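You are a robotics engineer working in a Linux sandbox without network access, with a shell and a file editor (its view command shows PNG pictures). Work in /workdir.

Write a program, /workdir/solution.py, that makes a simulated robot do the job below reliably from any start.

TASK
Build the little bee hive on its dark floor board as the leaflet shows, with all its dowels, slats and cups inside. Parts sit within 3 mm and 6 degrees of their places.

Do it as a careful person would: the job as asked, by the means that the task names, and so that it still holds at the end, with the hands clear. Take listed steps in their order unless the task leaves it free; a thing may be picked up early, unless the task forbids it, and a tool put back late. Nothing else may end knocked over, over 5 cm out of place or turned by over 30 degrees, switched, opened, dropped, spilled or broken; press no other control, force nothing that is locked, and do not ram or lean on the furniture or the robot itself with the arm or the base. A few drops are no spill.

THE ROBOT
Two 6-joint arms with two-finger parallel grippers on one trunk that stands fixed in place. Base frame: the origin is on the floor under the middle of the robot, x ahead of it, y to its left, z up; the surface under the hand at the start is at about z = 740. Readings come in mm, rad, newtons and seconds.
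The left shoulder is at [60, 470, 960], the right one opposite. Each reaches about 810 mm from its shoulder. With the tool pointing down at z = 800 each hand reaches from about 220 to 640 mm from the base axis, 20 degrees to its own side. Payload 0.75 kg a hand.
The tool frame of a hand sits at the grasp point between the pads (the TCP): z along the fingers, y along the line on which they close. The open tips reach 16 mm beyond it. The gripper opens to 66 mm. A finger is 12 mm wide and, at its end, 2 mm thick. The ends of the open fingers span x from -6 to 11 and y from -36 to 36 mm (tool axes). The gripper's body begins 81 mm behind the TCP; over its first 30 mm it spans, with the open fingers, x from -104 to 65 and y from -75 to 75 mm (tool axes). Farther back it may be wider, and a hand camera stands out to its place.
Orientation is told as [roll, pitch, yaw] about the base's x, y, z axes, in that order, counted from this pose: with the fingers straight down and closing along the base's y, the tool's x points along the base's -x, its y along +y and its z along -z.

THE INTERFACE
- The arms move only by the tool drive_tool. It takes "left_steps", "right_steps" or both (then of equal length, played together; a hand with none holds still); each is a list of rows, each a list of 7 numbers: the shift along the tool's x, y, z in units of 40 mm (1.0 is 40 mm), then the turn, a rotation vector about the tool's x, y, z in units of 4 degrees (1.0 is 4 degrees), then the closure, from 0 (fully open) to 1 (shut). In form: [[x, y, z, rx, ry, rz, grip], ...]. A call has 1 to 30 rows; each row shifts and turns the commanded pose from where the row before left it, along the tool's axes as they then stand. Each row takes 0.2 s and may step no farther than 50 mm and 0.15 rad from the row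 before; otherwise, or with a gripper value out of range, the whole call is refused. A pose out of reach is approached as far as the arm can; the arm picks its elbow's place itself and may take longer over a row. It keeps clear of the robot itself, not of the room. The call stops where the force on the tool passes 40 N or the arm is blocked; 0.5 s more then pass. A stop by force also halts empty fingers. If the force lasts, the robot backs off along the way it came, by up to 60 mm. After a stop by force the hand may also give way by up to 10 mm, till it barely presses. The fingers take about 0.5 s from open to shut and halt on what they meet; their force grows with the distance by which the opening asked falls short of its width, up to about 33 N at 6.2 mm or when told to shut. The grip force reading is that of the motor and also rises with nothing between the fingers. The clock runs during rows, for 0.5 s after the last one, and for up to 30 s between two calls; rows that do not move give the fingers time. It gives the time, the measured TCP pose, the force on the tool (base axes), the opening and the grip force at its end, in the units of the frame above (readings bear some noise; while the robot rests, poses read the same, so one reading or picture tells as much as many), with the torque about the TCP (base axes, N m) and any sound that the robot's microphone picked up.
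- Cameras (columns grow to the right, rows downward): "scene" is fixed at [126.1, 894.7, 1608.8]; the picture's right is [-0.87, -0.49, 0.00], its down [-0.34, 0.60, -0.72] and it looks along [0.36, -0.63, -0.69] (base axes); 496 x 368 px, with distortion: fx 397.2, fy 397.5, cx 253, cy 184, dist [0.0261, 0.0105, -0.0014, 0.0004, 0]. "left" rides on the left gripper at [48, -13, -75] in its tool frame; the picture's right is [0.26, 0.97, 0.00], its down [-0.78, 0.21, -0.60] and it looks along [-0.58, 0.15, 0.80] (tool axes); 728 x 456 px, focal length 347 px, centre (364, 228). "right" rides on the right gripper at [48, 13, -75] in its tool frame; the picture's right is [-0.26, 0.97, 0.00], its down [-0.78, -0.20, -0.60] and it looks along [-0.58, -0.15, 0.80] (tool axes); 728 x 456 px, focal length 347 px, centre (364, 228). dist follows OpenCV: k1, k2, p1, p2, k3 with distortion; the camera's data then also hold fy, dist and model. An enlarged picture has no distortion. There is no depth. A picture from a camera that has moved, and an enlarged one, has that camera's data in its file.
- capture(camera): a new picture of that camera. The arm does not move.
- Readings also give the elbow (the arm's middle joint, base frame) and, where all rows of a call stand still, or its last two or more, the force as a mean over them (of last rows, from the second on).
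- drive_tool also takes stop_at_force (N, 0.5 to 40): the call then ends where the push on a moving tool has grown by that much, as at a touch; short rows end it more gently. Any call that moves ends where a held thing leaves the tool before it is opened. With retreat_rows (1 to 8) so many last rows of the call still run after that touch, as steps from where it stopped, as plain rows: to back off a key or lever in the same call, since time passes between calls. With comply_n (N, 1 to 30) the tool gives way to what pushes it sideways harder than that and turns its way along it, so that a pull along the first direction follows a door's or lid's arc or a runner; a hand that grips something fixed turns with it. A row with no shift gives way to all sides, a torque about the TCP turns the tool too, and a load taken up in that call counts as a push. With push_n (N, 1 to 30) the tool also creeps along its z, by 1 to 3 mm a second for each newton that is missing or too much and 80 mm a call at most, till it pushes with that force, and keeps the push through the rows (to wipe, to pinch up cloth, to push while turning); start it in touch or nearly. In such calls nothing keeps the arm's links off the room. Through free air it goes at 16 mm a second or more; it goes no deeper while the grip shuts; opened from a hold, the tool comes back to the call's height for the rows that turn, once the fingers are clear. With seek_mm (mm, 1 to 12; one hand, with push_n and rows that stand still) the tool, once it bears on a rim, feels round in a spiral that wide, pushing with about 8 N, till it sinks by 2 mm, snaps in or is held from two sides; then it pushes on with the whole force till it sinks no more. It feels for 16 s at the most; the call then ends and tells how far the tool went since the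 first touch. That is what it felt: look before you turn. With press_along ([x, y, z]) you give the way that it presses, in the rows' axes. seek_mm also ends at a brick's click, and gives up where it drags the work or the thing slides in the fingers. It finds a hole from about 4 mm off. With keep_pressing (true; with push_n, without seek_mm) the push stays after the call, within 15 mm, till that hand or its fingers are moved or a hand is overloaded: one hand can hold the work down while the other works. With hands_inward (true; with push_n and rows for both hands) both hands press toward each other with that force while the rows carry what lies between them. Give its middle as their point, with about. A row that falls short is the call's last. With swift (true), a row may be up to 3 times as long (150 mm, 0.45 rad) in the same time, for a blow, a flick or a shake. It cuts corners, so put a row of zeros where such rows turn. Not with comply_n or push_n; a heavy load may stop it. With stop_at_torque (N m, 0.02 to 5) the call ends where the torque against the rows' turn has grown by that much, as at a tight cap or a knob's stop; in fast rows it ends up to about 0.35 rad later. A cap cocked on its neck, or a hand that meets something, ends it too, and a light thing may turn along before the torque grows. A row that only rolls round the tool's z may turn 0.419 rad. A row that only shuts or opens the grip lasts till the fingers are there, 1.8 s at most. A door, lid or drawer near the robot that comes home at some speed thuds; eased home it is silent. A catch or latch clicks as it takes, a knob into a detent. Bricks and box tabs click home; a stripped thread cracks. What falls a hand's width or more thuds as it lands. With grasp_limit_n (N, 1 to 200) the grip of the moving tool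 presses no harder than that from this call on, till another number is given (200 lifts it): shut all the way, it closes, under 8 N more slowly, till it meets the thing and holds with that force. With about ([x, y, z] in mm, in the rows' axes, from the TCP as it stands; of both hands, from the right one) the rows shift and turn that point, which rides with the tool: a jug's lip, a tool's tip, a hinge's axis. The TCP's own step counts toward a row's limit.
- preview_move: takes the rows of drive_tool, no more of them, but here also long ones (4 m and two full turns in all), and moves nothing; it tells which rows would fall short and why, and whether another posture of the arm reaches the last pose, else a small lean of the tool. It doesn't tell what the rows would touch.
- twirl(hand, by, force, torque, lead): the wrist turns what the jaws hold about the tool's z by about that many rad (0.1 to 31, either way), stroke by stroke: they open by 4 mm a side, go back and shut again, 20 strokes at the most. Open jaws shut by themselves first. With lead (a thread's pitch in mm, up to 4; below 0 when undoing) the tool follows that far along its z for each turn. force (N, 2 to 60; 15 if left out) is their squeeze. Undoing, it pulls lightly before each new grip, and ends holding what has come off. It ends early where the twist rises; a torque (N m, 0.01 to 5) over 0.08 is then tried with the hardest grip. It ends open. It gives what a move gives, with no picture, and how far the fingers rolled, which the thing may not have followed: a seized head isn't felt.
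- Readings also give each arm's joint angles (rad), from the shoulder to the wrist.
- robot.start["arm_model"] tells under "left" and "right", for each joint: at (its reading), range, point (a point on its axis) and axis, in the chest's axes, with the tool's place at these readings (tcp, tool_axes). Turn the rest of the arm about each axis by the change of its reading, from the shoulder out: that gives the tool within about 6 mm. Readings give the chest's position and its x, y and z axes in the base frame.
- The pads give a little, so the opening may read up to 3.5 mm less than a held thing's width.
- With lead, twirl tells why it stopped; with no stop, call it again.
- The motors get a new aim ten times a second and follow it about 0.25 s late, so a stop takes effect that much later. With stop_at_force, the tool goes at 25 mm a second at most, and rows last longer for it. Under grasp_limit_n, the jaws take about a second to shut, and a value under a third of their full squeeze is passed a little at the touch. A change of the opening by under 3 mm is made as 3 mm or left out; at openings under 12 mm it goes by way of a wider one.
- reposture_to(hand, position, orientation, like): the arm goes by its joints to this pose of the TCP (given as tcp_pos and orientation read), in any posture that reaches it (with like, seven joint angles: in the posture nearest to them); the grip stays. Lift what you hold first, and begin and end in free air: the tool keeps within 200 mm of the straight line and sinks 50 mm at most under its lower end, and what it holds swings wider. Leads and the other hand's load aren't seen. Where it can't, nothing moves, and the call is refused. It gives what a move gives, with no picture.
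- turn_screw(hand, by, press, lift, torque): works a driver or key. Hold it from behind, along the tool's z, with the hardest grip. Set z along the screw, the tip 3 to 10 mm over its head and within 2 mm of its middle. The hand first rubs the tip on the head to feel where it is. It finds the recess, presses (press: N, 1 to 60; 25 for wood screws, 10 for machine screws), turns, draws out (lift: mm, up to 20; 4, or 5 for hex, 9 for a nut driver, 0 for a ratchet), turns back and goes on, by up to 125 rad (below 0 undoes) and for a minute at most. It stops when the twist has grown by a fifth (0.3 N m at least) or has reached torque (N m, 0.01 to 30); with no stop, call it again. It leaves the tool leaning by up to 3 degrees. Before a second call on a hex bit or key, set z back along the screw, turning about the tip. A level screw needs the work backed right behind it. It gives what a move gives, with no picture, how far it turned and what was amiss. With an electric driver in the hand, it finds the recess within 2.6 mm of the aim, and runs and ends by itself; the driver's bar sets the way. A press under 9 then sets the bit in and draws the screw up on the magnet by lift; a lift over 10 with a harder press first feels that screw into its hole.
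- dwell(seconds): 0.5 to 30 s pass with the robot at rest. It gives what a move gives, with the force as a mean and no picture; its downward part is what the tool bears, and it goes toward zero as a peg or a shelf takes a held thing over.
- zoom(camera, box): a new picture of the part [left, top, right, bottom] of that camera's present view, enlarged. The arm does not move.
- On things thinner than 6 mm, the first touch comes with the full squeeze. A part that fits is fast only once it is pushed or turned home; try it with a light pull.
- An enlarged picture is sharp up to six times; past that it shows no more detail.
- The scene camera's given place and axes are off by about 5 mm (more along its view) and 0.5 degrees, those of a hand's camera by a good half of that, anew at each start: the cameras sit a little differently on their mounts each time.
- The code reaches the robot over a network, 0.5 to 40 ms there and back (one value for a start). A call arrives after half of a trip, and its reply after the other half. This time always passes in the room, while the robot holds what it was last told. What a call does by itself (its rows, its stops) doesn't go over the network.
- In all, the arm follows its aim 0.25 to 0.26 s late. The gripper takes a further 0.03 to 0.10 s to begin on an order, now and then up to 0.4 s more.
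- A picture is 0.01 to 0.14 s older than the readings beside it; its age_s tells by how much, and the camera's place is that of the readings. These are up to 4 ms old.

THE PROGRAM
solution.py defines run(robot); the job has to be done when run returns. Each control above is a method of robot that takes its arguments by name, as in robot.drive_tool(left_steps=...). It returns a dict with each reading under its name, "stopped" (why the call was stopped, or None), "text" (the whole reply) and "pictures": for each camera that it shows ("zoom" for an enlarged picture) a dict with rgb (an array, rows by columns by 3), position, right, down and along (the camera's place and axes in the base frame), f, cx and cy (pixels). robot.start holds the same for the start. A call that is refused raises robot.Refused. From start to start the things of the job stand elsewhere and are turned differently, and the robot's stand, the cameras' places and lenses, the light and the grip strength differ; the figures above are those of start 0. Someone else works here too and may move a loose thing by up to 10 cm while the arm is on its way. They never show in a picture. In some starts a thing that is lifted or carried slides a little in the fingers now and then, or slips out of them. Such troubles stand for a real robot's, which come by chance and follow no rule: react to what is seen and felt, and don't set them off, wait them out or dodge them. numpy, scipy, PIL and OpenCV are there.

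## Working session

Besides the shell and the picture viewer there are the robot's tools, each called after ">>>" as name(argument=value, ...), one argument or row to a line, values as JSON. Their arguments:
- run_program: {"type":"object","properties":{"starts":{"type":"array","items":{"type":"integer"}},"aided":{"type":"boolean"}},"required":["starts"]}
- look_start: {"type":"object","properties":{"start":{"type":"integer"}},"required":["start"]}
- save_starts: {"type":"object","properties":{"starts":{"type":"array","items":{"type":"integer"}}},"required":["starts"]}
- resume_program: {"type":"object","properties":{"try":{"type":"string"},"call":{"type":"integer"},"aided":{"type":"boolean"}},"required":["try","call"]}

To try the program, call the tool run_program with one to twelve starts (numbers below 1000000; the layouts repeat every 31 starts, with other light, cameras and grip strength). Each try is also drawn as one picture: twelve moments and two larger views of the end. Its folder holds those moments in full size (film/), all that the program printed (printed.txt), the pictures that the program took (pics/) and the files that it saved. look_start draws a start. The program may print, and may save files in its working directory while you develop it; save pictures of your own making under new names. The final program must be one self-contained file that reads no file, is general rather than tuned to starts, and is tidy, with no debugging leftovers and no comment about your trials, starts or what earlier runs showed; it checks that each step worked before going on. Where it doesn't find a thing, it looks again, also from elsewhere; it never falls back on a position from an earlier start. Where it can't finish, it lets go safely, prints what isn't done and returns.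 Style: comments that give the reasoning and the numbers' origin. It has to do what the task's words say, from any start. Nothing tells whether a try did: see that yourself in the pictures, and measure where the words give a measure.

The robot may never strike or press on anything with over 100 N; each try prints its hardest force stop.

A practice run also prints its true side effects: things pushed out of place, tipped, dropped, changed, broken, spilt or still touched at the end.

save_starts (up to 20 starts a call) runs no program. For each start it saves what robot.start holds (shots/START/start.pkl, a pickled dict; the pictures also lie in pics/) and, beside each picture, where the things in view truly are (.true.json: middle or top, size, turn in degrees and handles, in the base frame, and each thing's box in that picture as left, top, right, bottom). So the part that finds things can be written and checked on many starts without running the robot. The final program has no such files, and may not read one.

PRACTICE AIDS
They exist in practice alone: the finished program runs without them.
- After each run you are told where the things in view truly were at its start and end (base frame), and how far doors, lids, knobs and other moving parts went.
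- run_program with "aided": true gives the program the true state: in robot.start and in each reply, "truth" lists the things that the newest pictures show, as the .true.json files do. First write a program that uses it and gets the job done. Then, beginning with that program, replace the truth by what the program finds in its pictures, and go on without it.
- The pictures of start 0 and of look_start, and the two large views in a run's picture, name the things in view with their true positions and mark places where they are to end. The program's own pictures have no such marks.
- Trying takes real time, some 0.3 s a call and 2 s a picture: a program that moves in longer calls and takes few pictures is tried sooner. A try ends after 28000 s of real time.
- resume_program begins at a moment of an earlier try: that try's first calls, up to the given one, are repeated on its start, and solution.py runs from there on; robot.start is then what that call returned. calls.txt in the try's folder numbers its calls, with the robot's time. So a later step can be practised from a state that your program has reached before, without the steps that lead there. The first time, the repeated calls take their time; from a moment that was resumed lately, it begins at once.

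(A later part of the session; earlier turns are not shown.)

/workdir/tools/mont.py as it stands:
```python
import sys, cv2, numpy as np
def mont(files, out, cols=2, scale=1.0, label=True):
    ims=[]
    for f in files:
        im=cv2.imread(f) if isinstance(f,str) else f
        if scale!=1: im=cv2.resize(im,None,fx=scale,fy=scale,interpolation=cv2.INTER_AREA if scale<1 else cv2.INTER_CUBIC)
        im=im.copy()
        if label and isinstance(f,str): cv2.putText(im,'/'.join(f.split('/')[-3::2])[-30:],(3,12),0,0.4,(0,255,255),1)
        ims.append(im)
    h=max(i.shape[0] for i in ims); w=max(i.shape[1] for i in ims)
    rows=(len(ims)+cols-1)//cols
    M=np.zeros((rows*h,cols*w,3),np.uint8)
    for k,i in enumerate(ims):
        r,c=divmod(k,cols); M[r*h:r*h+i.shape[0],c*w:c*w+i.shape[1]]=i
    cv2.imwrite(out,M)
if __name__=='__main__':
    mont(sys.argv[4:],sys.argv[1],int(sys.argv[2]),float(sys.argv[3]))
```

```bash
            enter, leave = t.min(1).max(-1), t.max(1).min(-1)
            hidden |= (np.maximum(enter, 0) < np.minimum(leave, 1)).any(0)
        for r, z0, z1 in self.barrels:
            t = np.clip((np.array([[z0 + slack], [z1 - slack]]) - points[:, 2]) / ray[:, 2], 0, 1)
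            nearest = -(points[:, :2] * ray[:, :2]).sum(1) / (ray[:, :2] ** 2).sum(1)
            nearest = np.clip(nearest, t.min(0), t.max(0))
            hidden |= (t[0] != t[1]) & (norm(points[:, :2] + nearest[:, None] * ray[:, :2], axis=1) < r - slack)
        return hidden

    def distance(self, points):
        """How far points lie outside the bulk (below 0: inside)."""
        d = np.full(points.shape[:-1], np.inf)
        for low, high in self.blocks:
            e = np.maximum(low - points, points - high)
            d = np.minimum(d, norm(np.maximum(e, 0), axis=-1) + np.minimum(e.max(-1), 0))
        for r, z0, z1 in self.barrels:
            a, b = norm(points[..., :2], axis=-1) - r, np.maximum(z0 - points[..., 2], points[..., 2] - z1)
            d = np.minimum(d, np.hypot(np.maximum(a, 0), np.maximum(b, 0)) + np.minimum(np.maximum(a, b), 0))
        return d


FLOOR_H, NEST_H, BROOD_H, HONEY_H = 30.0, 60.0, 50.0, 45.0
HOLES, HOLE_R = [(-45, 70), (-45, -70)], 5.4        # for the dowels, alike on all three levels
NOTCHES = (36, 0, -36)                              # for the slats, in the nest box
CUP_SEATS, HONEY_FLOOR = [(-12, 27), (-12, -27)], 12.0
LID_PLUG, LID_TOP = 6.0, 22.0


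def box_shape(height, notches=()):
    """A frame, 160 mm square, of 20 mm walls."""
    s = Shape().wires(-80, 80, -80, 80, 0, height)
    for k in (-1, 1):
        s.bulk(60 * k, 80 * k, -80, 80, 0, height).bulk(-80, 80, 60 * k, 80 * k, 0, height)
    wall = [(60, 60)]
    for y in notches:
        wall += [(60, y + 6.5), (70.7, y + 6.5), (70.7, y - 6.5), (60, y - 6.5)]
    wall.append((60, -60))
    return s.outline([(k * x, k * y, height) for k in (1, -1) for x, y in wall])


def make_shapes():
    floor = Shape().block(-110, 95, -100, 100, 0, FLOOR_H)
    nest = box_shape(NEST_H, NOTCHES).rect(-60, 60, -60, 60, 0).circle((-80, 0, 21.6), 4.5, True, axis=0)
    brood = box_shape(BROOD_H).rect(-60, 60, -60, 60, 0)
    for shape, top in ((floor, FLOOR_H), (nest, NEST_H), (brood, BROOD_H)):
        for x, y in HOLES:
            shape.circle((x, y, top), HOLE_R, mark=True)
    honey = box_shape(HONEY_H).bulk(-60, 60, -60, 60, 0, HONEY_FLOOR).rect(42.5, 52, -45, 45, HONEY_FLOOR, True)
    for x, y in CUP_SEATS:
        honey.circle((x, y, HONEY_FLOOR), 15, mark=True)
    lid = Shape().block(-80, 80, -80, 80, LID_PLUG, LID_TOP).bulk(-60, 60, -60, 60, 0, LID_PLUG)
    lid.circle((0, 0, LID_TOP), 7.5)
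    tray = Shape().block(-40, 40, -90, 90, 0, 18).rect(-2.7, 2.7, -74.5, -34.5, 18, mark=True)
    rest = Shape()
    for k in (-1, 1):
        nest.block(-90, -86, k * 13.7, k * 26.3, 0, 30, mark=True).bulk(-86, -80, k * 20.5, k * 26.3, 0, 30)
        lid.block(k * 41.5, k * 58.5, -69.5, 69.5, LID_TOP, 39, mark=True)
        rest.block(k * 40, k * 50, -65, 65, 0, 12)
        for y in (-0.5, 35, 70.5):
            tray.circle((k * 20, y, 18), HOLE_R, mark=True)
    plate = Shape().block(-2.5, 2.5, -20, 20, 0, 50).bulk(-17.5, -2.5, -4, 4, 14, 22)
    plate.circle((-17.5, 0, 18), 5, mark=True, axis=0).circle((-2.5, 0, 18), 5, mark=True, axis=0)
    dowel = Shape().barrel(5, 3, 27).circle((0, 0, 30), 3.3).circle((0, 0, 0), 3.3)
    cup = Shape().barrel(14, 0, 26).circle((0, 0, 0), 14).circle((0, 0, 26), 14).circle((0, 0, 26), 12)
    bung = Shape().barrel(7, 0, 14).barrel(12, 14, 27).circle((0, 0, 0), 7)
    bung.circle((0, 0, 14), 12).circle((0, 0, 27.5), 11.5)
    slat = Shape().block(-70, 70, -6, 6, 0, 8)
    leaflet = Shape().outline([(0, -210, 0), (0, 210, 0), (100, 210, 280), (100, -210, 280)])
    for z in range(0, 280, 40):
        leaflet.bulk(z / 2.8, 200 - z / 2.8, -210, 210, z, z + 40)
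    return dict(floor=floor, nest=nest, brood=brood, honey=honey, lid=lid, plate=plate, dowel=dowel, cup=cup,
                bung=bung, slat=slat, tray=tray, rest=rest, leaflet=leaflet)


SHAPES = make_shapes()


class Part(Frame):
    def __init__(self, belief, kind, parent, local, sigma):
        super().__init__(belief, parent, local, sigma)
        self.kind, self.shape = kind, SHAPES.get(kind)
        self.built = False              # has been put into the hive

E
cat > src/d_vision.py <<'E'

# ---------------------------------------------------------------------------------------------
# Seeing: the edges of the parts' shapes are fitted to the edges in pictures
# ---------------------------------------------------------------------------------------------

class View:
    """A picture without distortion.  Points are given in its camera's axes: right, down, along."""

    def __init__(self, picture, camera):
        self.rgb, self.f, self.camera = picture["rgb"], picture["f"], camera
        self.centre = np.array([picture["cx"], picture["cy"]]) - 0.5
        self.size = np.array(self.rgb.shape[1::-1])
        self.smooth = cv2.GaussianBlur(self.rgb.astype(np.float32), (0, 0), 0.8)
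        self.robot = np.zeros(self.rgb.shape[:2], np.uint8)     # where the robot is in the way

    def project(self, points):
        depth = np.maximum(points[..., 2], 1e-3)
        return points[..., :2] * (self.f / depth)[..., None] + self.centre, depth

    def onto(self, uv, z):
        """Where the rays through pixels meet the level z, in the base frame."""
        T, xy = self.camera.T, (np.asarray(uv, float) - self.centre) / self.f
        ray = np.concatenate([xy, np.ones(xy.shape[:-1] + (1,))], -1) @ T[:3, :3].T
        return T[:3, 3] + ray * ((z - T[2, 3]) / np.minimum(ray[..., 2], -1e-3))[..., None]

    def free(self, uv, border=3):
        """Which pixels lie in the picture and not behind the robot."""
        inside = ((uv > border) & (uv < self.size - 1 - border)).all(-1)
        ij = np.clip(uv, 0, self.size - 1).astype(int)
        return inside & (self.robot[ij[..., 1], ij[..., 0]] == 0)

    def colours(self, uv):
        flat = uv.reshape(-1, uv.shape[-2], 2).astype(np.float32)
        found = cv2.remap(self.smooth, flat, None, cv2.INTER_LINEAR, borderMode=cv2.BORDER_REPLICATE)
        return found.reshape(uv.shape[:-1] + (3,))

    def paint_robot(self, points, margin):
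        """Marks the convex hull of these points, grown by so many pixels, as robot."""
        uv, depth = self.project(points)
        uv = uv[depth > 5]
        if len(uv) > 2:
            hull = cv2.convexHull(np.clip(uv, -2e4, 2e4).astype(np.int32))
            cv2.fillConvexPoly(self.robot, hull, 1)
            cv2.polylines(self.robot, [hull], True, 1, int(np.clip(2 * margin, 1, 200)))


def contrast(a, b):
    """How much two colours differ, and how bright they are.  A change of hue counts more than one
    of brightness alone, which wood grain and shadows make too."""
    mean = (a + b) / 2 + 20
    step = b - a
    size2 = (mean * mean).sum(-1)
    bright2 = (step * mean).sum(-1) ** 2 / size2
    return np.sqrt(bright2 + 6 * np.maximum((step * step).sum(-1) - bright2, 0)), np.sqrt(size2)


class Edges:
    """The points of a part's edges that a view should show, some pixels apart.

    poses tells where this part and those that may hide it are, in the camera's axes.
    """

    def __init__(self, view, part, poses, step):
        self.view, self.part, T = view, part, poses[part]
        local, tangent, marks, small = part.shape.edges(inv(T)[:3, 3])
        points, tangent = apply(T, local), tangent @ T[:3, :3].T
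        uv, depth = view.project(points)
        way = view.project(points + 0.1 * tangent)[0] - uv
        length = norm(way, axis=1) + 1e-9
        # Small features are sampled twice as closely as long edges.
        run = np.cumsum(np.minimum(10 * length * np.where(small, 2, 1) / step, 1))
        keep = (np.diff(np.floor(run), prepend=0) > 0) & view.free(uv) & (depth > 20)
        keep = np.flatnonzero(keep & (length > 0.015 * view.f / depth))     # not seen end on
        for other, T in poses.items():
            if len(keep):
                back = inv(T)
                keep = keep[~other.shape.hides(apply(back, points[keep]), back[:3, 3])]
        self.local, self.uv, self.marks = local[keep], uv[keep], marks[keep]
        self.way = way[keep] / length[keep, None]
        self.normal = self.way[:, ::-1] * [1, -1]
        self.noise = np.hypot(0.6, 0.15 * view.f / depth[keep])     # blur, and 0.15 mm of rounding

    def search(self, reach):
        """Finds the four clearest steps of colour within reach pixels across each point."""
        offsets = np.arange(-reach - 4, reach + 5, dtype=float)
        across = self.uv[:, None] + offsets[:, None] * self.normal[:, None]
        profile = sum(self.view.colours(across + k * self.way[:, None]) for k in (-1.5, 0, 1.5)) / 3
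        step, level = contrast(profile[:, :-2], profile[:, 2:])
        # A true edge is a sharp peak; grain and shadows are broad slopes.
        sharp = (step[:, 3:-3] - 0.7 * np.minimum(step[:, :-6], step[:, 6:])) / level[:, 3:-3]
        left, mid, right = step[:, 2:-4], step[:, 3:-3], step[:, 4:-2]
        peak = (mid >= left) & (mid > right) & self.view.free(across[:, 4:-4], 1)
        fine = offsets[4:-4] + 0.5 * (right - left) / np.maximum(2 * mid - left - right, 1e-6)
        self.strength = sharp ** 2 / (sharp ** 2 + 0.05 ** 2) * (sharp > 0)
        clear = np.where(peak, self.strength + 0.3 * np.minimum(sharp, 1), 0)
        best = np.argsort(-clear, axis=1)[:, :4]
        self.clear = np.take_along_axis(clear, best, 1)
        self.found = np.where(self.clear > 0, np.take_along_axis(fine, best, 1), 0)

    def offset(self, T):
        """How far across its edge each point has moved if the part stands at T."""
        return ((self.view.project(apply(T, self.local))[0] - self.uv) * self.normal).sum(-1)

    def slope(self, T):
        """The change of the offsets for a twist of the part in its own axes."""
        uv, depth = self.view.project(apply(T, self.local))
        along = -((uv - self.view.centre) * self.normal).sum(1)
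        per_mm = np.c_[self.normal * self.view.f, along] / depth[:, None] @ T[:3, :3]
        return np.c_[per_mm, np.cross(self.local, per_mm)]

    def hits(self):
        """For each point, from 0 to 1, how clearly an edge lies right there."""
        near = np.exp(-0.5 * (self.found / (1.6 * self.noise[:, None])) ** 2)
        return (np.minimum(self.clear, 1) * near).max(1)


class Fit:
    """Finds the errors of the belief that put the parts' edges on those in a view.

    It works on z, the parts' twists against the camera in units of their joint uncertainty.
    The parts in others only hide things.  The belief changes only with accept().
    """

    SHAPE_DOUBT = spread(0.15, 0.1)     # what no picture gets beyond, however many edges it shows

    def __init__(self, view, parts, others=(), guesses=3000):
        self.view, self.parts, self.belief = view, list(parts), view.camera.belief
        self.others = [p for p in others if p not in self.parts]
        A = np.vstack([self.belief.jacobian(p, view.camera, p.T) for p in self.parts])
        own = np.diag(np.tile(self.SHAPE_DOUBT ** 2, len(self.parts)))
        self.L = np.linalg.cholesky(A @ self.belief.P @ A.T + own)
        self.G, self.own = self.belief.P @ A.T @ inv(self.L).T, own @ inv(self.L).T
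        self.z, self.H = np.zeros(len(A)), np.eye(len(A))
        self.look(14)
        if self.edges:
            wide = guesses and max(map(self.doubt, self.edges)) > 2.5
            if wide:
                self.guess(guesses)
            self.refine(0.4 if wide else 1.0)
            self.refine(0.15)
            self.look(6)
        for e in self.edges:
            e.search(3)

    def poses(self, others=()):
        step = self.G @ self.z
        back = inv(self.view.camera.pose(step))
        poses = {p: back @ p.pose(step) for p in [*self.parts, *others]}
        for p, x in zip(self.parts, (self.own @ self.z).reshape(-1, 6)):
            poses[p] = poses[p] @ twist(x)
        return poses

    def look(self, step):
        self.seen = self.poses(self.others)
        self.edges = [e for e in (Edges(self.view, p, self.seen, step) for p in self.parts) if len(e.uv)]

    def jacobian(self, e, T):
        k = 6 * self.parts.index(e.part)
        return e.slope(T) @ self.L[k:k + 6]

    def doubt(self, e):
        """How many pixels the edges may be off before the fit."""
        return np.percentile(norm(self.jacobian(e, self.seen[e.part]), axis=1), 80)

    def refine(self, scale):
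        self.look(6)
        widths = [np.clip(scale * self.doubt(e), 1.5, 12) for e in self.edges]
        for e, width in zip(self.edges, widths):
            e.search(int(2.5 * width + 1))
        for cooling in (1, 1, 0.7, 0.5, 0.35, 0.2, 0.1, 0):
            self.H, g, poses = np.eye(len(self.z)), -self.z, self.poses()
            for e, width in zip(self.edges, widths):
                miss = e.found - e.offset(poses[e.part])[:, None]
                trust = e.clear * np.exp(-0.5 * (miss / np.hypot(cooling * width, 1.3 * e.noise)[:, None]) ** 2)
                trust /= trust.sum(1, keepdims=True) + 0.25
                J = self.jacobian(e, poses[e.part])
                worth = 0.25 / e.noise ** 2         # neighbouring points err alike: four count as one
                self.H += J.T @ (J * (worth * trust.sum(1))[:, None])
                g = g + J.T @ (worth * (trust * miss).sum(1))
            self.z = self.z + np.linalg.solve(self.H, g)

    def guess(self, count):
        """Starts from the best of many random poses, since edges may be mistaken for others."""
        reach = int(np.clip(3 * max(map(self.doubt, self.edges)), 6, 90))
        J = np.vstack([self.jacobian(e, self.seen[e.part]) for e in self.edges]).astype(np.float32)
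        for e in self.edges:
            e.search(reach)
        strength = np.vstack([e.strength for e in self.edges]).astype(np.float32)
        rng, rows = np.random.default_rng(0), np.arange(len(J))
        z = rng.normal(0, 1.2, (count, len(self.z)))
        shown = np.linalg.svd(J, full_matrices=False)
        shown = shown[2][shown[1] > 0.5 * np.sqrt(len(J))]      # the ways that move edges by 0.5 px
        for blur, jitter in ((reach / 12, 0.4), (reach / 20, 0.2), (reach / 40, 0.08), (0, 0)):
            blur, z = max(blur, 0.8), z @ shown.T @ shown
            soft = cv2.GaussianBlur(cv2.dilate(strength, np.ones((1, 1 + 2 * int(blur / 2)))), (0, 1), blur)
            soft -= soft.mean(1, keepdims=True)
            column = np.clip(z.astype(np.float32) @ J.T + reach + 0.5, 0, 2 * reach).astype(int)
            score = soft[rows, column].sum(1) - 0.0013 * len(J) * (z ** 2).sum(1)
            best = z[np.argsort(-score)[:count // 40]]
            z = np.repeat(best, 20, axis=0)
            z = np.vstack([best, z + rng.normal(0, jitter, z.shape)])
        self.z = best[0]

    def quality(self, part=None, marks=False):
        """The share of expected edge points that were found, and how many were expected."""
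        hits = [e.hits()[e.marks] if marks else e.hits() for e in self.edges if part in (None, e.part)]
        hits = np.concatenate(hits or [[]])
        return hits.sum() / max(len(hits), 1), len(hits)

    def accept(self):
        self.belief.correct(self.G @ self.z, self.G @ (np.eye(len(self.z)) - inv(self.H)) @ self.G.T)

E
cat > src/f_arm.py <<'E'

# ---------------------------------------------------------------------------------------------
# The arms.  Link lengths and joint ranges are those of robot.start["arm_model"].
# ---------------------------------------------------------------------------------------------

UPPER_ARM, FOREARM, HAND = np.array([59.55, 0, 300]), 300.0, 199.7
DOWN = np.diag([-1.0, 1.0, -1.0])       # the tool's axes with the fingers straight down
# Only one posture is used: elbow up and short of stretched (0.2), wrist bent down.
LOWEST = np.array([-2.2, -1.2, 0.36, -2.6, 0.25, -2.9])
HIGHEST = np.array([2.2, 1.17, 2.6, 2.6, 2.1, 2.9])


def shoulder(hand):
    return shift(60, -470 * SIDE[hand], 960)


def chain(hand, q):
    """The tool's pose on the shoulder, and each joint's axis and a point on it."""
    s = SIDE[hand]
    upper = rot(2, s * q[0]) @ rot(1, q[1])
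    fore = upper @ rot(1, q[2])
    bent = fore @ rot(2, s * q[3]) @ rot(1, q[4])
    elbow = upper @ UPPER_ARM
    wrist = elbow + FOREARM * fore[:, 2]
    axes = np.array([s * UP, upper[:, 1], fore[:, 1], s * fore[:, 2], bent[:, 1], s * bent[:, 2]])
    points = np.array([0 * UP, 0 * UP, elbow, wrist, wrist, wrist])
    return pose(bent @ rot(2, s * q[5]), wrist + HAND * bent[:, 2]), axes, points


def joint_jacobian(hand, q):
    """The tool's shift and turn, in base axes, for a turn of each joint."""
    T, axes, points = chain(hand, q)
    return np.c_[np.cross(axes, T[:3, 3] - points), axes].T


def solve(hand, T):
    """The joint angles for tool poses on the shoulder; out of reach, the elbow is stretched."""
    s, upper, kink = SIDE[hand], norm(UPPER_ARM), np.arctan2(UPPER_ARM[0], UPPER_ARM[2])
    w = T[..., :3, 3] - HAND * T[..., :3, 2]
    waist = np.arctan2(w[..., 1], w[..., 0])
    bend = np.arccos(np.clip(((w * w).sum(-1) - upper ** 2 - FOREARM ** 2) / (2 * upper * FOREARM), -1, 1))
    lift = np.arctan2(norm(w[..., :2], axis=-1), w[..., 2]) - kink - np.arctan2(
        FOREARM * np.sin(bend), upper + FOREARM * np.cos(bend))
    M = np.swapaxes(rot(2, waist) @ rot(1, lift + bend + kink), -1, -2) @ T[..., :3, :3]
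    return np.stack([s * waist, lift, bend + kink, s * np.arctan2(M[..., 1, 2], M[..., 0, 2]),
                     np.arccos(np.clip(M[..., 2, 2], -1, 1)), s * np.arctan2(M[..., 2, 1], -M[..., 2, 0])], -1)


def slack(q):
    """How far, in rad, the joints are from the nearest end of the range in use."""
    return np.minimum(q - LOWEST, HIGHEST - q).min(-1)


def pointing(heading, tilt):
    """The tool's axes with the fingers tilted from straight down toward the heading."""
    return rot(2, heading) @ rot(1, -np.asarray(tilt)) @ DOWN


class Links(Frame):
    """The arm from the shoulder to the tool.  Its local is the joints' offsets from their readings."""

    def __init__(self, belief, base, hand):
        # Seen against the parts, the wrist's readings are off by some degrees, the others by under one.
        super().__init__(belief, base, np.zeros(6), rad([0.8, 0.5, 0.6, 3, 3.5, 3.5]))
        self.hand, self.q = hand, None

    def stepped(self, step):
        return self.local if step is None else self.local + step[self.index]

    def on_parent(self, step):
        return chain(self.hand, self.q + self.stepped(step))[0]

    def own_jacobian(self):
        _, axes, points = chain(self.hand, self.q + self.local)
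        return adjoint(self.parent.T) @ np.c_[np.cross(points, axes), axes].T


# The gripper in its tool frame, measured in pictures of it; a finger's y counts from its face.
TIP_X, TIP_Z = 2.9, 16.0                # the middle of a fingertip's edge, which is 9.5 mm long
FINGER = [np.array([(-1.9, 0.2, 16), (7.6, 0.2, 16), (7.6, 2.9, 16), (-1.9, 2.9, 16), (18.5, 4, -36),
                    (18.5, 24, -36), (-20.5, 5, -36), (-20.5, 24, -36)]),
          np.array([(x, y, z) for x, z in ((18, -36), (26, -42), (29.5, -50), (27, -58), (20, -75),
                                           (-20, -36), (-28, -54), (-24, -75)) for y in (4.5, 26)])]
BODY = [np.array(list(itertools.product(*sides)), float) for sides in (
    ((-32, 32), (-76, 76), (-108, -70)),        # the rail
    ((25, 68), (-28, 28), (-92, -66)),          # the camera
    ((-106, -25), (-28, 28), (-145, -95)),      # the housing opposite it
    ((-34, 34), (-34, 34), (-240, -100)))]      # the wrist
FULL_GAP = 66.0


def fingers(gap):
    return [(piece + [0, gap / 2, 0]) * [1, k, 1] for k in (-1, 1) for piece in FINGER]


def finger_edges(gap):
    s = Shape()
    for k in (-1, 1):
        y = gap / 2 + 0.2
        s.line((-1.9, k * y, 16), (7.6, k * y, 16))
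        s.line((-1.9, k * y, 16), (-19.7, k * (y + 4.9), -34))
        s.line((7.6, k * (y + 2.9), 16), (13.9, k * (y + 15.2), -14))
    return s


class Arm:
    """Moves one arm, in terms of where its tool truly is.

    The motors are aimed past the wanted angles by what the joints will lag: the sag under the
    arm's weight, and the friction against the way each joint turns.
    """

    WANDER = spread(0.45, 0.13)         # what the offsets of base and joints leave unexplained

    def __init__(self, robot, belief, hand):
        self.robot, self.belief, self.hand, s = robot, belief, hand, SIDE[hand]
        self.base = Frame(belief, None, shoulder(hand), spread([12, 4, 1.5], [0.3, 0.3, 0]))
        self.links = Links(belief, self.base, hand)
        self.tool = Frame(belief, self.links, np.eye(4), self.WANDER)
        mount = pose(rot(2, rad(90 + 14.85 * s)) @ rot(0, rad(-36.65)), (48.3, 12.6 * s, -74.9))
        self.camera = Frame(belief, self.tool, mount, spread([2, 2, 5], 0.3))
        self.tips = Part(belief, "fingers", self.tool, np.eye(4), spread(0, 0))
        self.held, self.load, self.grip = None, 0.0, 0.0
        self.learnt = np.zeros((3, 6))      # lag beyond the model: joints at rest, going up, going down
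        self.note(robot.start)
        self.aim = chain(hand, self.q)[0]

    def note(self, reply):
        """Takes in the readings.  The joint angles come in coarse steps, so the pose refines them."""
        h = self.hand
        q = np.delete(reply[h + "_joint angles"], 2)
        read = pose(Rotation.from_euler("xyz", reply[h + "_orientation"]).as_matrix() @ DOWN, reply[h + "_tcp_pos"])
        noise = spread(0.1, 0.05)
        J = joint_jacobian(h, q) / noise[:, None]
        miss = between(shoulder(h) @ chain(h, q)[0], read) / noise
        self.q = q + np.linalg.solve(J.T @ J + np.eye(6) / 0.001 ** 2, J.T @ miss)
        self.gap, self.force = reply[h + "_finger_gap"], np.array(reply[h + "_wrist_force"])
        self.suppose(self.q)

    def suppose(self, q):
        """Sets the frames to these readings.  What wanders is forgotten over about half a rad."""
        if self.links.q is not None:
            self.belief.fade(self.tool, np.exp(-2 * norm(q - self.links.q)), self.WANDER)
        self.links.q = q

    def joints_for(self, T):
        """The readings at which the tool truly is at T."""
        return solve(self.hand, inv(self.base.T) @ T @ inv(self.tool.local)) - self.links.local

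    def tool_at(self, q):
        return self.base.T @ chain(self.hand, q + self.links.local)[0] @ self.tool.local

    def lag(self, q, way):
        """By how much the joints fall behind their aims; way is 1, -1 or 0 (at rest) for each.

        Masses (kg) are those of this kind of arm; stiffness and friction were fitted to readings.
        """
        T, axes, points = chain(self.hand, q)
        masses = [(1, 0.8, 0.68 * points[2]), (2, 0.73, 0.38 * points[2] + 0.62 * points[3]),
                  (5, 0.77, apply(T, (-8, 0, -135)))]
        if self.held:
            masses.append((5, self.load, apply(T @ self.held.local, (0, 0, 20))))
        torque = sum((np.cross(at - points, -9.81e-3 * kg * UP) * axes).sum(1) * (np.arange(6) <= last)
                     for last, kg, at in masses)
        friction = np.array([0.2, 0.37, 0.35, 0.2, 0.2, 0.35]) + [0, 0.05, 0, 0, 0, 0] * np.abs(torque)
        return rad([0, 0.16, 0.145, 1.15, 1, 1] * torque - way * friction) + self.learnt[way, range(6)]

    def drive(self, aims, **options):
        """Sends the motors through these joint angles, one to a row (0.2 s)."""
        rows = []
        for q in aims:
            goal = chain(self.hand, q)[0]
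            step = between(self.aim, goal)
            pieces = int(max(norm(step[:3]) / 48, norm(step[3:]) / 0.145)) + 1      # a row's limits
            for _ in range(pieces):
                before, self.aim = self.aim, moved(self.aim, step / pieces)
                rows.append([*map(float, untwist(inv(before) @ self.aim) / spread(40, 4)), self.grip])
        for k in range(0, len(rows), 30):
            reply = self.robot.drive_tool(**{self.hand + "_steps": rows[k:k + 30]}, **options)
            self.note(reply)
            if reply["stopped"]:
                self.aim = chain(self.hand, self.q - self.lag(self.q, np.zeros(6, int)))[0]
                return reply["stopped"]

    def follow(self, path, free=True, **options):
        """Moves through these readings, one to a row.  In free air it learns from where it ends."""
        path = np.asarray(path)
        steps = np.diff(path, axis=0, prepend=[self.q])
        ways = np.sign(steps).astype(int) * (np.abs(steps).sum(0) > rad(0.1))
        for k in range(1, len(ways)):
            ways[k] = np.where(ways[k], ways[k], ways[k - 1])
        stopped = self.drive([q - self.lag(q, way) for q, way in zip(path, ways)], **options)
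        if free and not stopped:
            turned = np.abs(steps[-3:].sum(0)) > rad(0.4)
            self.learnt[ways[-1], range(6)] += 0.4 * np.clip(self.q - path[-1], -0.01, 0.01) * turned
            self.learnt[0] = self.learnt[1:].mean(0)
        return stopped

    def rows_between(self, a, b, pace):
        """Readings on a straight line from a to b, about pace mm of the hand's way apart, eased."""
        step = joint_jacobian(self.hand, (a + b) / 2) @ (b - a)
        count = int(max(norm(step[:3]), 300 * norm(step[3:]), 200 * np.abs(b - a).max()) / pace) + 1
        s = np.linspace(0, 1, count + 1 + (count > 2))[1:]
        return a + (0.5 * s + 0.25 - 0.25 * np.cos(np.pi * s))[:, None] * (b - a)

    def set_grip(self, gap, **options):
        self.grip = float(np.clip(1 - gap / FULL_GAP, 0, 1))
        self.note(self.robot.drive_tool(**{self.hand + "_steps": [[0] * 6 + [self.grip]]}, **options))

    def picture(self, box=None, masked=True):
        """A view from the hand's camera, enlarged if a box is given."""
        if box is None:
            view = View(self.robot.capture(camera=self.hand)["pictures"][self.hand], self.camera)
        else:
            view = View(self.robot.zoom(camera=self.hand, box=box)["pictures"]["zoom"], self.camera)
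        view.q = self.q
        for piece in fingers(self.gap) if masked else ():
            view.paint_robot(apply(inv(self.camera.local), piece), view.f / 110)
        return view

    def find_mount(self):
        """The camera sits some mm off its told place; its own view of the fingers tells how."""
        for gap in (FULL_GAP, 30, 12, FULL_GAP):
            self.set_grip(gap)
            self.tips.shape = finger_edges(self.gap)
            fit = Fit(self.picture(masked=False), [self.tips])
            if fit.quality()[0] > 0.6:
                fit.accept()

E
cat > tools/dev.py <<'E'
import sys,os,time,json,pickle
os.environ.setdefault('OMP_NUM_THREADS','1'); sys.path.insert(0,'/workdir/tools')
import numpy as np, cv2
from hive import *
import hive as hv
from mont import mont
np.set_printoptions(precision=2,suppress=True,linewidth=190)
KIND={'nest box':'nest','brood box':'brood','honey box':'honey','hive lid':'lid','hive dowel':'dowel','entrance plate':'plate','bamboo slat':'slat','feeder cup':'cup','vent bung':'bung','hive floor':'floor','slat rest':'rest','dowel block':'tray'}
def tpose(t):
    k=KIND.get(t['name']); c=t['centre']
    P=upright(c[0],c[1],t['foot_top_z'][0],rad(t['yaw']+90))
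    return k,P@shift({'nest':5,'plate':7.5,'floor':7.5}.get(k,0))
def truth(s):
    T={}
    for c in ['scene','left','right']:
        for t in json.load(open(f'/workdir/shots/{s%31}/pics/000_{c}.true.json'))['things']: T[(t['name'],tuple(t['centre']))]=t
    return [x for x in map(tpose,T.values()) if x[0]]
def deg6(x): return np.r_[x[:3],np.degrees(x[3:])]
def draw(fit,scale=1,im=None):
    view=fit.view
    if im is None:
        im=view.rgb[:,:,::-1].copy(); im[view.robot>0]=im[view.robot>0]*.7+np.array([50,0,0])
        if scale!=1: im=cv2.resize(im,None,fx=scale,fy=scale,interpolation=cv2.INTER_CUBIC)
    for e in fit.edges:
        for (u,v),h in zip(e.uv,e.hits()):
            cv2.circle(im,(int(((u+.5)*scale-.5)*16),int(((v+.5)*scale-.5)*16)),14,(0,255,0) if h>.4 else (255,0,255),-1,cv2.LINE_AA,4)
    return im
class Rec:
    """records all replies"""
    def __init__(s,robot): s.r=robot; s.start=robot.start; s.Refused=robot.Refused; s.log=[]
    def __getattr__(s,n):
        def f(**k):
            r=getattr(s.r,n)(**k); s.log.append((n,k,r)); return r
        return f
class Play:
    def __init__(s,start,log): s.start=start; s.log=list(log); s.Refused=RuntimeError
    def __getattr__(s,n):
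        def f(**k):
            m,_,r=s.log.pop(0); assert m==n,(m,n); return r
        return f
def startno(): return int(os.getcwd().split('start')[-1].split('_')[0])
E
python3 tools/build.py && cat > solution.py <<'E'
import sys; sys.path.insert(0,'/workdir/tools')
from dev import *
def run(robot):
    R=Rec(robot); B=Belief(); arms={h:Arm(R,B,h) for h in SIDE}; s=startno(); views=[]; out=open('log.txt','w')
    def go(a,T):
        q=a.joints_for(T); st=a.follow(a.rows_between(a.q,q,45)); print(a.hand,st,deg6(between(T,a.tool.T)),slack(q).round(2),file=out)
    def polar(a,az,r,z,tilt):
        az=rad(az)*SIDE[a.hand]; return pose(pointing(az,rad(tilt)),shoulder(a.hand)[:3,3]*[1,1,0]+[r*np.cos(az),r*np.sin(az),z])
    for a in arms.values(): go(a,polar(a,-20,260,1080,0)); a.find_mount(); print(deg6(untwist(a.camera.local)),file=out)
    for h,a in arms.items():
        for k,az in enumerate((-30,0,30,58)):
            for r,tilt in ((220,-8),(370,-5),(520,5))[::(-1)**k]:
                if az==-30 and r==220: continue
                go(a,polar(a,az,r+(az==58)*30,1070,tilt+(az==58)*5)); a.picture()
        go(a,polar(a,-50,240,1080,0))
    for box in ([0,0,496,368],[0,100,300,323],[180,40,440,233],[100,145,400,368]): R.zoom(camera='scene',box=box)
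    pickle.dump((robot.start,R.log),open('survey.pkl','wb'))
    if s in (0,1):
        import kin
        R.log=[]; tr=truth(s); tr.append(('bung',upright(414,529,740) if s==0 else upright(289,416,740)))
        for kind in ('dowel','bung','plate','cup','slat'):
            T=[T for k,T in tr if k==kind][-1]; a=arms['right' if kind in('cup','slat') else 'left']
            X=T[:3,3]+[0,0,15]; a0=np.degrees(np.arctan2(X[1]+470*SIDE[a.hand],X[0]-60))
            for daz,tilt,dist in ((0,0,210),(-50,25,230),(50,25,230)):
                P=kin.lookat(a.hand,X,a0+daz,tilt,dist,.2); P[2,3]=max(P[2,3],835)
                if slack(a.joints_for(P))<0: continue
                go(a,shift(0,0,100)@P); go(a,P); a.picture(); a.picture([364-121,160-76,364+121,160+76]); go(a,shift(0,0,100)@P)
        pickle.dump(R.log,open('close.pkl','wb'))
E
python3 - <<'E'
import sys; sys.path.insert(0,'/workdir/tools')
from dev import *
import kin
class F:
    start=pickle.load(open('/workdir/shots/0/start.pkl','rb')); Refused=RuntimeError
    def drive_tool(s,**k): 
        for v in k.values(): assert len(v)<=30; a=np.array(v); assert norm(a[:,:3],axis=1).max()<1.25
        return s.start
    def capture(s,camera): return s.start
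    def zoom(s,**k): return {'pictures':{'zoom':s.start['pictures']['left']}}
os.makedirs('/tmp/x_start0',exist_ok=True); os.chdir('/tmp/x_start0'); import runpy; t=time.time(); runpy.run_path('/workdir/solution.py')['run'](F()); print(time.time()-t)
B=Belief(); a=Arm(F(),B,'left'); print(np.abs(a.tool.T-kin.read(F.start,'left')).max(), a.joints_for(a.tool.T)-a.q)
E
head -30 /tmp/x_start0/log.txt | cut -c1-100 | awk '{print $NF}' | tr '\n' ' '
```

```text
0.7466356754302979
0.02373291284948209 [ 0. -0.  0.  0. -0.  0.]
0.47 72.57] 0.47 100.74] 0.39 0.3 0.3 0.39 0.37 0.37 0.39 0.3 0.12 0.46 0.46 0.46 0.39 0.3 0.3 0.39 0.37 0.37 0.39 0.3 0.12 0.46 0.46 0.46 0.79 0.61 
```

>>> run_program(
  starts=[0,1,4,6,10,15],
)

```text
start 0: the program ran to its end; ended at 154 s after 143 calls; force stops 0; side effects: none; picture: runs/012_start0/film.png
truly, at the start (base frame, mm): nest box middle [560.0, 358.0, 770.0], turned -83.0 degrees; brood box middle [562.0, 583.0, 765.0], turned 46.0 degrees; honey box middle [553.0, -85.0, 762.0], turned -94.0 degrees; hive lid middle [664.0, -291.0, 759.0], turned 109.0 degrees; hive dowel middle [295.0, 409.0, 755.0], turned 66.0 degrees; hive dowel middle [354.0, 120.0, 755.0], turned -124.0 degrees; hive dowel middle [282.0, 331.0, 755.0], turned 144.0 degrees; hive dowel middle [328.0, 192.0, 755.0], turned 146.0 degrees; hive dowel middle [673.0, 140.0, 755.0], turned 144.0 degrees; hive dowel middle [423.0, 298.0, 755.0], turned -6.0 degrees; entrance plate middle [350.0, 462.0, 765.0], turned 173.0 degrees; bamboo slat middle [368.0, -52.0, 756.0], turned -93.0 degrees; bamboo slat middle [366.0, -93.0, 756.0], turned -93.0 degrees; bamboo slat middle [364.0, -134.0, 756.0], turned -93.0 degrees; feeder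 cup middle [438.0, -220.0, 753.0], turned -124.0 degrees; feeder cup middle [343.0, -224.0, 753.0], turned 143.0 degrees
truly, at the end (base frame, mm): nest box middle [560.0, 358.0, 770.0], turned -83.0 degrees; brood box middle [562.0, 583.0, 765.0], turned 46.0 degrees; honey box middle [553.0, -85.0, 762.0], turned -94.0 degrees; hive lid middle [664.0, -291.0, 759.0], turned 109.0 degrees; hive dowel middle [295.0, 409.0, 755.0], turned 66.0 degrees; hive dowel middle [354.0, 120.0, 755.0], turned -124.0 degrees; hive dowel middle [282.0, 331.0, 755.0], turned 144.0 degrees; hive dowel middle [328.0, 192.0, 755.0], turned 146.0 degrees; hive dowel middle [673.0, 140.0, 755.0], turned 144.0 degrees; hive dowel middle [423.0, 298.0, 755.0], turned -6.0 degrees; entrance plate middle [350.0, 462.0, 765.0], turned 173.0 degrees; bamboo slat middle [368.0, -52.0, 756.0], turned -93.0 degrees; bamboo slat middle [366.0, -93.0, 756.0], turned -93.0 degrees; bamboo slat middle [364.0, -134.0, 756.0], turned -93.0 degrees; feeder cup middle [438.0, -220.0, 753.0], turned -124.0 degrees; feeder cup middle [343.0, -224.0, 753.0], turned 143.0 degrees

start 1: the program ran to its end; ended at 128 s after 123 calls; force stops 0; side effects: none; picture: runs/012_start1/film.png
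truly, at the start (base frame, mm): nest box middle [526.0, 340.0, 770.0], turned -5.0 degrees; brood box middle [468.0, 590.0, 765.0], turned 87.0 degrees; honey box middle [600.0, -99.0, 762.0], turned -87.0 degrees; hive lid middle [648.0, -305.0, 759.0], turned -77.0 degrees; hive dowel middle [361.0, 204.0, 755.0], turned -99.0 degrees; hive dowel middle [532.0, 473.0, 755.0], turned -110.0 degrees; hive dowel middle [294.0, 185.0, 755.0], turned -33.0 degrees; hive dowel middle [345.0, 501.0, 755.0], turned -19.0 degrees; hive dowel middle [345.0, 441.0, 755.0], turned 40.0 degrees; hive dowel middle [290.0, 97.0, 755.0], turned 30.0 degrees; entrance plate middle [281.0, 359.0, 765.0], turned 62.0 degrees; bamboo slat middle [386.0, -58.0, 756.0], turned -97.0 degrees; bamboo slat middle [381.0, -99.0, 756.0], turned -97.0 degrees; bamboo slat middle [376.0, -140.0, 756.0], turned -97.0 degrees; feeder cup middle [439.0, -286.0, 753.0], turned 139.0 degrees; feeder cup middle [272.0, -158.0, 753.0], turned -18.0 degrees
truly, at the end (base frame, mm): nest box middle [526.0, 340.0, 770.0], turned -5.0 degrees; brood box middle [468.0, 590.0, 765.0], turned 87.0 degrees; honey box middle [600.0, -99.0, 762.0], turned -87.0 degrees; hive lid middle [648.0, -305.0, 759.0], turned -77.0 degrees; hive dowel middle [361.0, 204.0, 755.0], turned -99.0 degrees; hive dowel middle [532.0, 473.0, 755.0], turned -110.0 degrees; hive dowel middle [294.0, 185.0, 755.0], turned -33.0 degrees; hive dowel middle [345.0, 501.0, 755.0], turned -19.0 degrees; hive dowel middle [345.0, 441.0, 755.0], turned 40.0 degrees; hive dowel middle [290.0, 97.0, 755.0], turned 30.0 degrees; entrance plate middle [281.0, 359.0, 765.0], turned 62.0 degrees; bamboo slat middle [386.0, -58.0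, 756.0], turned -97.0 degrees; bamboo slat middle [381.0, -99.0, 756.0], turned -97.0 degrees; bamboo slat middle [376.0, -140.0, 756.0], turned -97.0 degrees; feeder cup middle [439.0, -286.0, 753.0], turned 139.0 degrees; feeder cup middle [272.0, -158.0, 753.0], turned -18.0 degrees

start 4: the program ran to its end; ended at 61 s after 68 calls; force stops 0; side effects: none; picture: runs/012_start4/film.png
truly, at the start (base frame, mm): nest box middle [618.0, 181.0, 770.0], turned -85.0 degrees; brood box middle [561.0, 429.0, 765.0], turned 142.0 degrees; honey box middle [741.0, -234.0, 762.0], turned 6.0 degrees; hive lid middle [642.0, -491.0, 759.0], turned 154.0 degrees; hive dowel middle [356.0, 24.0, 755.0], turned 127.0 degrees; hive dowel middle [330.0, 270.0, 755.0], turned -101.0 degrees; hive dowel middle [361.0, 340.0, 755.0], turned -43.0 degrees; hive dowel middle [303.0, -25.0, 755.0], turned 118.0 degrees; hive dowel middle [504.0, 263.0, 755.0], turned 34.0 degrees; hive dowel middle [319.0, 441.0, 755.0], turned 2.0 degrees; entrance plate middle [370.0, -113.0, 765.0], turned 55.0 degrees; bamboo slat middle [419.0, -202.0, 756.0], turned -58.0 degrees; bamboo slat middle [441.0, -237.0, 756.0], turned -58.0 degrees; bamboo slat middle [463.0, -273.0, 756.0], turned -58.0 degrees; feeder cup middle [485.0, -353.0, 753.0], turned 126.0 degrees; feeder cup middle [306.0, -273.0, 753.0], turned -107.0 degrees
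truly, at the end (base frame, mm): nest box middle [618.0, 181.0, 770.0], turned -85.0 degrees; brood box middle [561.0, 429.0, 765.0], turned 142.0 degrees; honey box middle [741.0, -234.0, 762.0], turned 6.0 degrees; hive lid middle [642.0, -491.0, 759.0], turned 154.0 degrees; hive dowel middle [356.0, 24.0, 755.0], turned 127.0 degrees; hive dowel middle [330.0, 270.0, 755.0], turned -101.0 degrees; hive dowel middle [361.0, 340.0, 755.0], turned -43.0 degrees; hive dowel middle [303.0, -25.0, 755.0], turned 118.0 degrees; hive dowel middle [504.0, 263.0, 755.0], turned 34.0 degrees; hive dowel middle [319.0, 441.0, 755.0], turned 2.0 degrees; entrance plate middle [370.0, -113.0, 765.0], turned 55.0 degrees; bamboo slat middle [419.0, -202.0, 756.0], turned -58.0 degrees; bamboo slat middle [441.0, -237.0, 756.0], turned -58.0 degrees; bamboo slat middle [463.0, -273.0, 756.0], turned -58.0 degrees; feeder cup middle [485.0, -353.0, 753.0], turned 126.0 degrees; feeder cup middle [306.0, -273.0, 753.0], turned -107.0 degrees

start 6: the program ran to its end; ended at 61 s after 68 calls; force stops 0; side effects: none; picture: runs/012_start6/film.png
truly, at the start (base frame, mm): nest box middle [574.0, 438.0, 770.0], turned 100.0 degrees; brood box middle [566.0, 711.0, 765.0], turned -49.0 degrees; honey box middle [558.0, 7.0, 762.0], turned -95.0 degrees; hive lid middle [563.0, -224.0, 759.0], turned -59.0 degrees; hive dowel middle [438.0, 454.0, 755.0], turned -31.0 degrees; hive dowel middle [325.0, 301.0, 755.0], turned -85.0 degrees; hive dowel middle [394.0, 586.0, 755.0], turned 121.0 degrees; hive dowel middle [271.0, 384.0, 755.0], turned 116.0 degrees; hive dowel middle [353.0, 225.0, 755.0], turned -129.0 degrees; hive dowel middle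 [281.0, 159.0, 755.0], turned 144.0 degrees; entrance plate middle [552.0, 566.0, 765.0], turned 160.0 degrees; bamboo slat middle [365.0, 39.0, 756.0], turned -114.0 degrees; bamboo slat middle [348.0, 1.0, 756.0], turned -114.0 degrees; bamboo slat middle [331.0, -37.0, 756.0], turned -114.0 degrees; feeder cup middle [344.0, 147.0, 753.0], turned -50.0 degrees; feeder cup middle [398.0, -243.0, 753.0], turned -93.0 degrees
truly, at the end (base frame, mm): nest box middle [574.0, 438.0, 770.0], turned 100.0 degrees; brood box middle [566.0, 711.0, 765.0], turned -49.0 degrees; honey box middle [558.0, 7.0, 762.0], turned -95.0 degrees; hive lid middle [563.0, -224.0, 759.0], turned -59.0 degrees; hive dowel middle [438.0, 454.0, 755.0], turned -31.0 degrees; hive dowel middle [325.0, 301.0, 755.0], turned -85.0 degrees; hive dowel middle [394.0, 586.0, 755.0], turned 121.0 degrees; hive dowel middle [271.0, 384.0, 755.0], turned 116.0 degrees; hive dowel middle [353.0, 225.0, 755.0], turned -129.0 degrees; hive dowel middle [281.0, 159.0, 755.0], turned 144.0 degrees; entrance plate middle [552.0, 566.0, 765.0], turned 160.0 degrees; bamboo slat middle [365.0, 39.0, 756.0], turned -114.0 degrees; bamboo slat middle [348.0, 1.0, 756.0], turned -114.0 degrees; bamboo slat middle [331.0, -37.0, 756.0], turned -114.0 degrees; feeder cup middle [344.0, 147.0, 753.0], turned -50.0 degrees; feeder cup middle [398.0, -243.0, 753.0], turned -93.0 degrees

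start 10: the program ran to its end; ended at 60 s after 68 calls; force stops 0; side effects: none; picture: runs/012_start10/film.png
truly, at the start (base frame, mm): nest box middle [686.0, 355.0, 770.0], turned 87.0 degrees; brood box middle [603.0, 601.0, 765.0], turned -170.0 degrees; honey box middle [701.0, -116.0, 762.0], turned 3.0 degrees; hive lid middle [627.0, -368.0, 759.0], turned -124.0 degrees; hive dowel middle [393.0, 477.0, 755.0], turned 79.0 degrees; hive dowel middle [447.0, 525.0, 755.0], turned 70.0 degrees; hive dowel middle [547.0, 255.0, 755.0], turned 14.0 degrees; hive dowel middle [383.0, 391.0, 755.0], turned 72.0 degrees; hive dowel middle [556.0, 315.0, 755.0], turned 163.0 degrees; hive dowel middle [422.0, 112.0, 755.0], turned -137.0 degrees; entrance plate middle [532.0, 437.0, 765.0], turned -117.0 degrees; bamboo slat middle [504.0, -41.0, 756.0], turned -74.0 degrees; bamboo slat middle [515.0, -80.0, 756.0], turned -74.0 degrees; bamboo slat middle [527.0, -120.0, 756.0], turned -74.0 degrees; feeder cup middle [478.0, -239.0, 753.0], turned 98.0 degrees; feeder cup middle [404.0, -191.0, 753.0], turned -161.0 degrees
truly, at the end (base frame, mm): nest box middle [686.0, 355.0, 770.0], turned 87.0 degrees; brood box middle [603.0, 601.0, 765.0], turned -170.0 degrees; honey box middle [701.0, -116.0, 762.0], turned 3.0 degrees; hive lid middle [627.0, -368.0, 759.0], turned -124.0 degrees; hive dowel middle [393.0, 477.0, 755.0], turned 79.0 degrees; hive dowel middle [447.0, 525.0, 755.0], turned 70.0 degrees; hive dowel middle [547.0, 255.0, 755.0], turned 14.0 degrees; hive dowel middle [383.0, 391.0, 755.0], turned 72.0 degrees; hive dowel middle [556.0, 315.0, 755.0], turned 163.0 degrees; hive dowel middle [422.0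, 112.0, 755.0], turned -137.0 degrees; entrance plate middle [532.0, 437.0, 765.0], turned -117.0 degrees; bamboo slat middle [504.0, -41.0, 756.0], turned -74.0 degrees; bamboo slat middle [515.0, -80.0, 756.0], turned -74.0 degrees; bamboo slat middle [527.0, -120.0, 756.0], turned -74.0 degrees; feeder cup middle [478.0, -239.0, 753.0], turned 98.0 degrees; feeder cup middle [404.0, -191.0, 753.0], turned -161.0 degrees

start 15: the program ran to its end; ended at 60 s after 68 calls; force stops 0; side effects: none; picture: runs/012_start15/film.png
truly, at the start (base frame, mm): nest box middle [572.0, 182.0, 770.0], turned 8.0 degrees; brood box middle [607.0, 425.0, 765.0], turned 171.0 degrees; honey box middle [607.0, -310.0, 762.0], turned -9.0 degrees; hive lid middle [587.0, -525.0, 759.0], turned 93.0 degrees; hive dowel middle [353.0, 278.0, 755.0], turned 68.0 degrees; hive dowel middle [342.0, 161.0, 755.0], turned -24.0 degrees; hive dowel middle [325.0, 46.0, 755.0], turned -57.0 degrees; hive dowel middle [364.0, -75.0, 755.0], turned -106.0 degrees; hive dowel middle [320.0, 365.0, 755.0], turned 156.0 degrees; hive dowel middle [354.0, 367.0, 755.0], turned -145.0 degrees; entrance plate middle [383.0, 36.0, 765.0], turned 171.0 degrees; bamboo slat middle [407.0, -233.0, 756.0], turned -85.0 degrees; bamboo slat middle [411.0, -274.0, 756.0], turned -85.0 degrees; bamboo slat middle [415.0, -315.0, 756.0], turned -85.0 degrees; feeder cup middle [446.0, -463.0, 753.0], turned 53.0 degrees; feeder cup middle [378.0, -485.0, 753.0], turned -99.0 degrees
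truly, at the end (base frame, mm): nest box middle [572.0, 182.0, 770.0], turned 8.0 degrees; brood box middle [607.0, 425.0, 765.0], turned 171.0 degrees; honey box middle [607.0, -310.0, 762.0], turned -9.0 degrees; hive lid middle [587.0, -525.0, 759.0], turned 93.0 degrees; hive dowel middle [353.0, 278.0, 755.0], turned 68.0 degrees; hive dowel middle [342.0, 161.0, 755.0], turned -24.0 degrees; hive dowel middle [325.0, 46.0, 755.0], turned -57.0 degrees; hive dowel middle [364.0, -75.0, 755.0], turned -106.0 degrees; hive dowel middle [320.0, 365.0, 755.0], turned 156.0 degrees; hive dowel middle [354.0, 367.0, 755.0], turned -145.0 degrees; entrance plate middle [383.0, 36.0, 765.0], turned 171.0 degrees; bamboo slat middle [407.0, -233.0, 756.0], turned -85.0 degrees; bamboo slat middle [411.0, -274.0, 756.0], turned -85.0 degrees; bamboo slat middle [415.0, -315.0, 756.0], turned -85.0 degrees; feeder cup middle [446.0, -463.0, 753.0], turned 53.0 degrees; feeder cup middle [378.0, -485.0, 753.0], turned -99.0 degrees
```

```bash
cd /workdir && head -30 runs/012_start6/log.txt | cut -c1-70 | paste - - ; cat > /tmp/v.py <<'E'
import sys; sys.path.insert(0,'/workdir/tools')
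from dev import *
st,log=pickle.load(open('/workdir/runs/012_start6/survey.pkl','rb'))
ims=[list(r['pictures'].values())[0]['rgb'][:,:,::-1] for n,k,r in log if n in('capture','zoom')][8:]
print(len(ims), [list(r.get('pictures',{})) for n,k,r in log[:3]])
mont(ims[:24],'/workdir/view/a.png',4,.62)
E
python3 /tmp/v.py
```

```text
left None [ 0.23  0.59  4.02 -0.49 -1.32 -0.14] 0.47	[ 46.47 -11.13 -74.18 -31.19 -24.    72.73]
right None [-1.01 -4.21  2.5   0.88 -0.97  0.12] 0.47	[ 39.72  11.68 -69.74 -25.86 -33.37 100.68]
left None [ 1.17  0.71  1.91 -0.62 -0.81 -0.13] 0.39	left None [-4.29  1.43  0.94 -0.52 -0.24  0.54] 0.3
left None [ 2.53  0.72  3.74 -0.01 -0.43  0.1 ] 0.3	left None [ 1.81 -0.44  4.82 -0.2  -1.17  0.09] 0.39
left None [-0.81  1.59 -0.07  0.08 -0.35  0.25] 0.37	left None [-2.44  0.79  1.11  0.29 -0.12 -0.08] 0.37
left None [-3.73 -3.    2.23 -0.25 -0.37 -0.34] 0.39	left None [-6.77 -2.26  3.88  0.21 -0.15 -0.19] 0.3
left None [ 1.64 -3.14  3.71 -0.18 -0.81 -0.24] 0.12	left None [ 1.68 -1.34  3.24 -0.2  -0.83  0.68] 0.46
left None [-1.54  2.14  3.88  0.41 -0.34  0.02] 0.46	left None [-0.98 -2.41 -3.68 -1.38 -0.66 -0.4 ] 0.46
right None [-1.54  0.23 -2.5   1.58 -0.64  0.07] 0.39	right None [-0.47 -2.09 -3.39  1.4  -0.6  -0.46] 0.3
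right None [-0.75 -1.1   4.26  0.98 -0.63  0.1 ] 0.3	right None [ 0.02 -3.3   4.13  0.41 -1.19 -0.14] 0.39
right None [-1.58 -2.22  3.24  0.18 -0.45 -0.13] 0.37	right None [-2.58 -0.61 -0.37  0.31 -0.94  0.06] 0.37
right None [-1.96  4.47  6.3   1.38 -0.75  0.65] 0.39	right None [-1.09 -0.6   9.81  0.32 -1.07 -0.28] 0.3
right None [-6.44  5.18  7.86  1.02 -0.3   0.71] 0.12	right None [ 0.08  3.2   2.64  0.76 -1.4   0.64] 0.46
right None [-2.68 -0.29 -0.03  0.79 -0.65 -0.  ] 0.46	right None [ 1.15 -0.06 -7.15  2.21 -0.51  0.5 ] 0.46
26 [[], [], ['left']]
```

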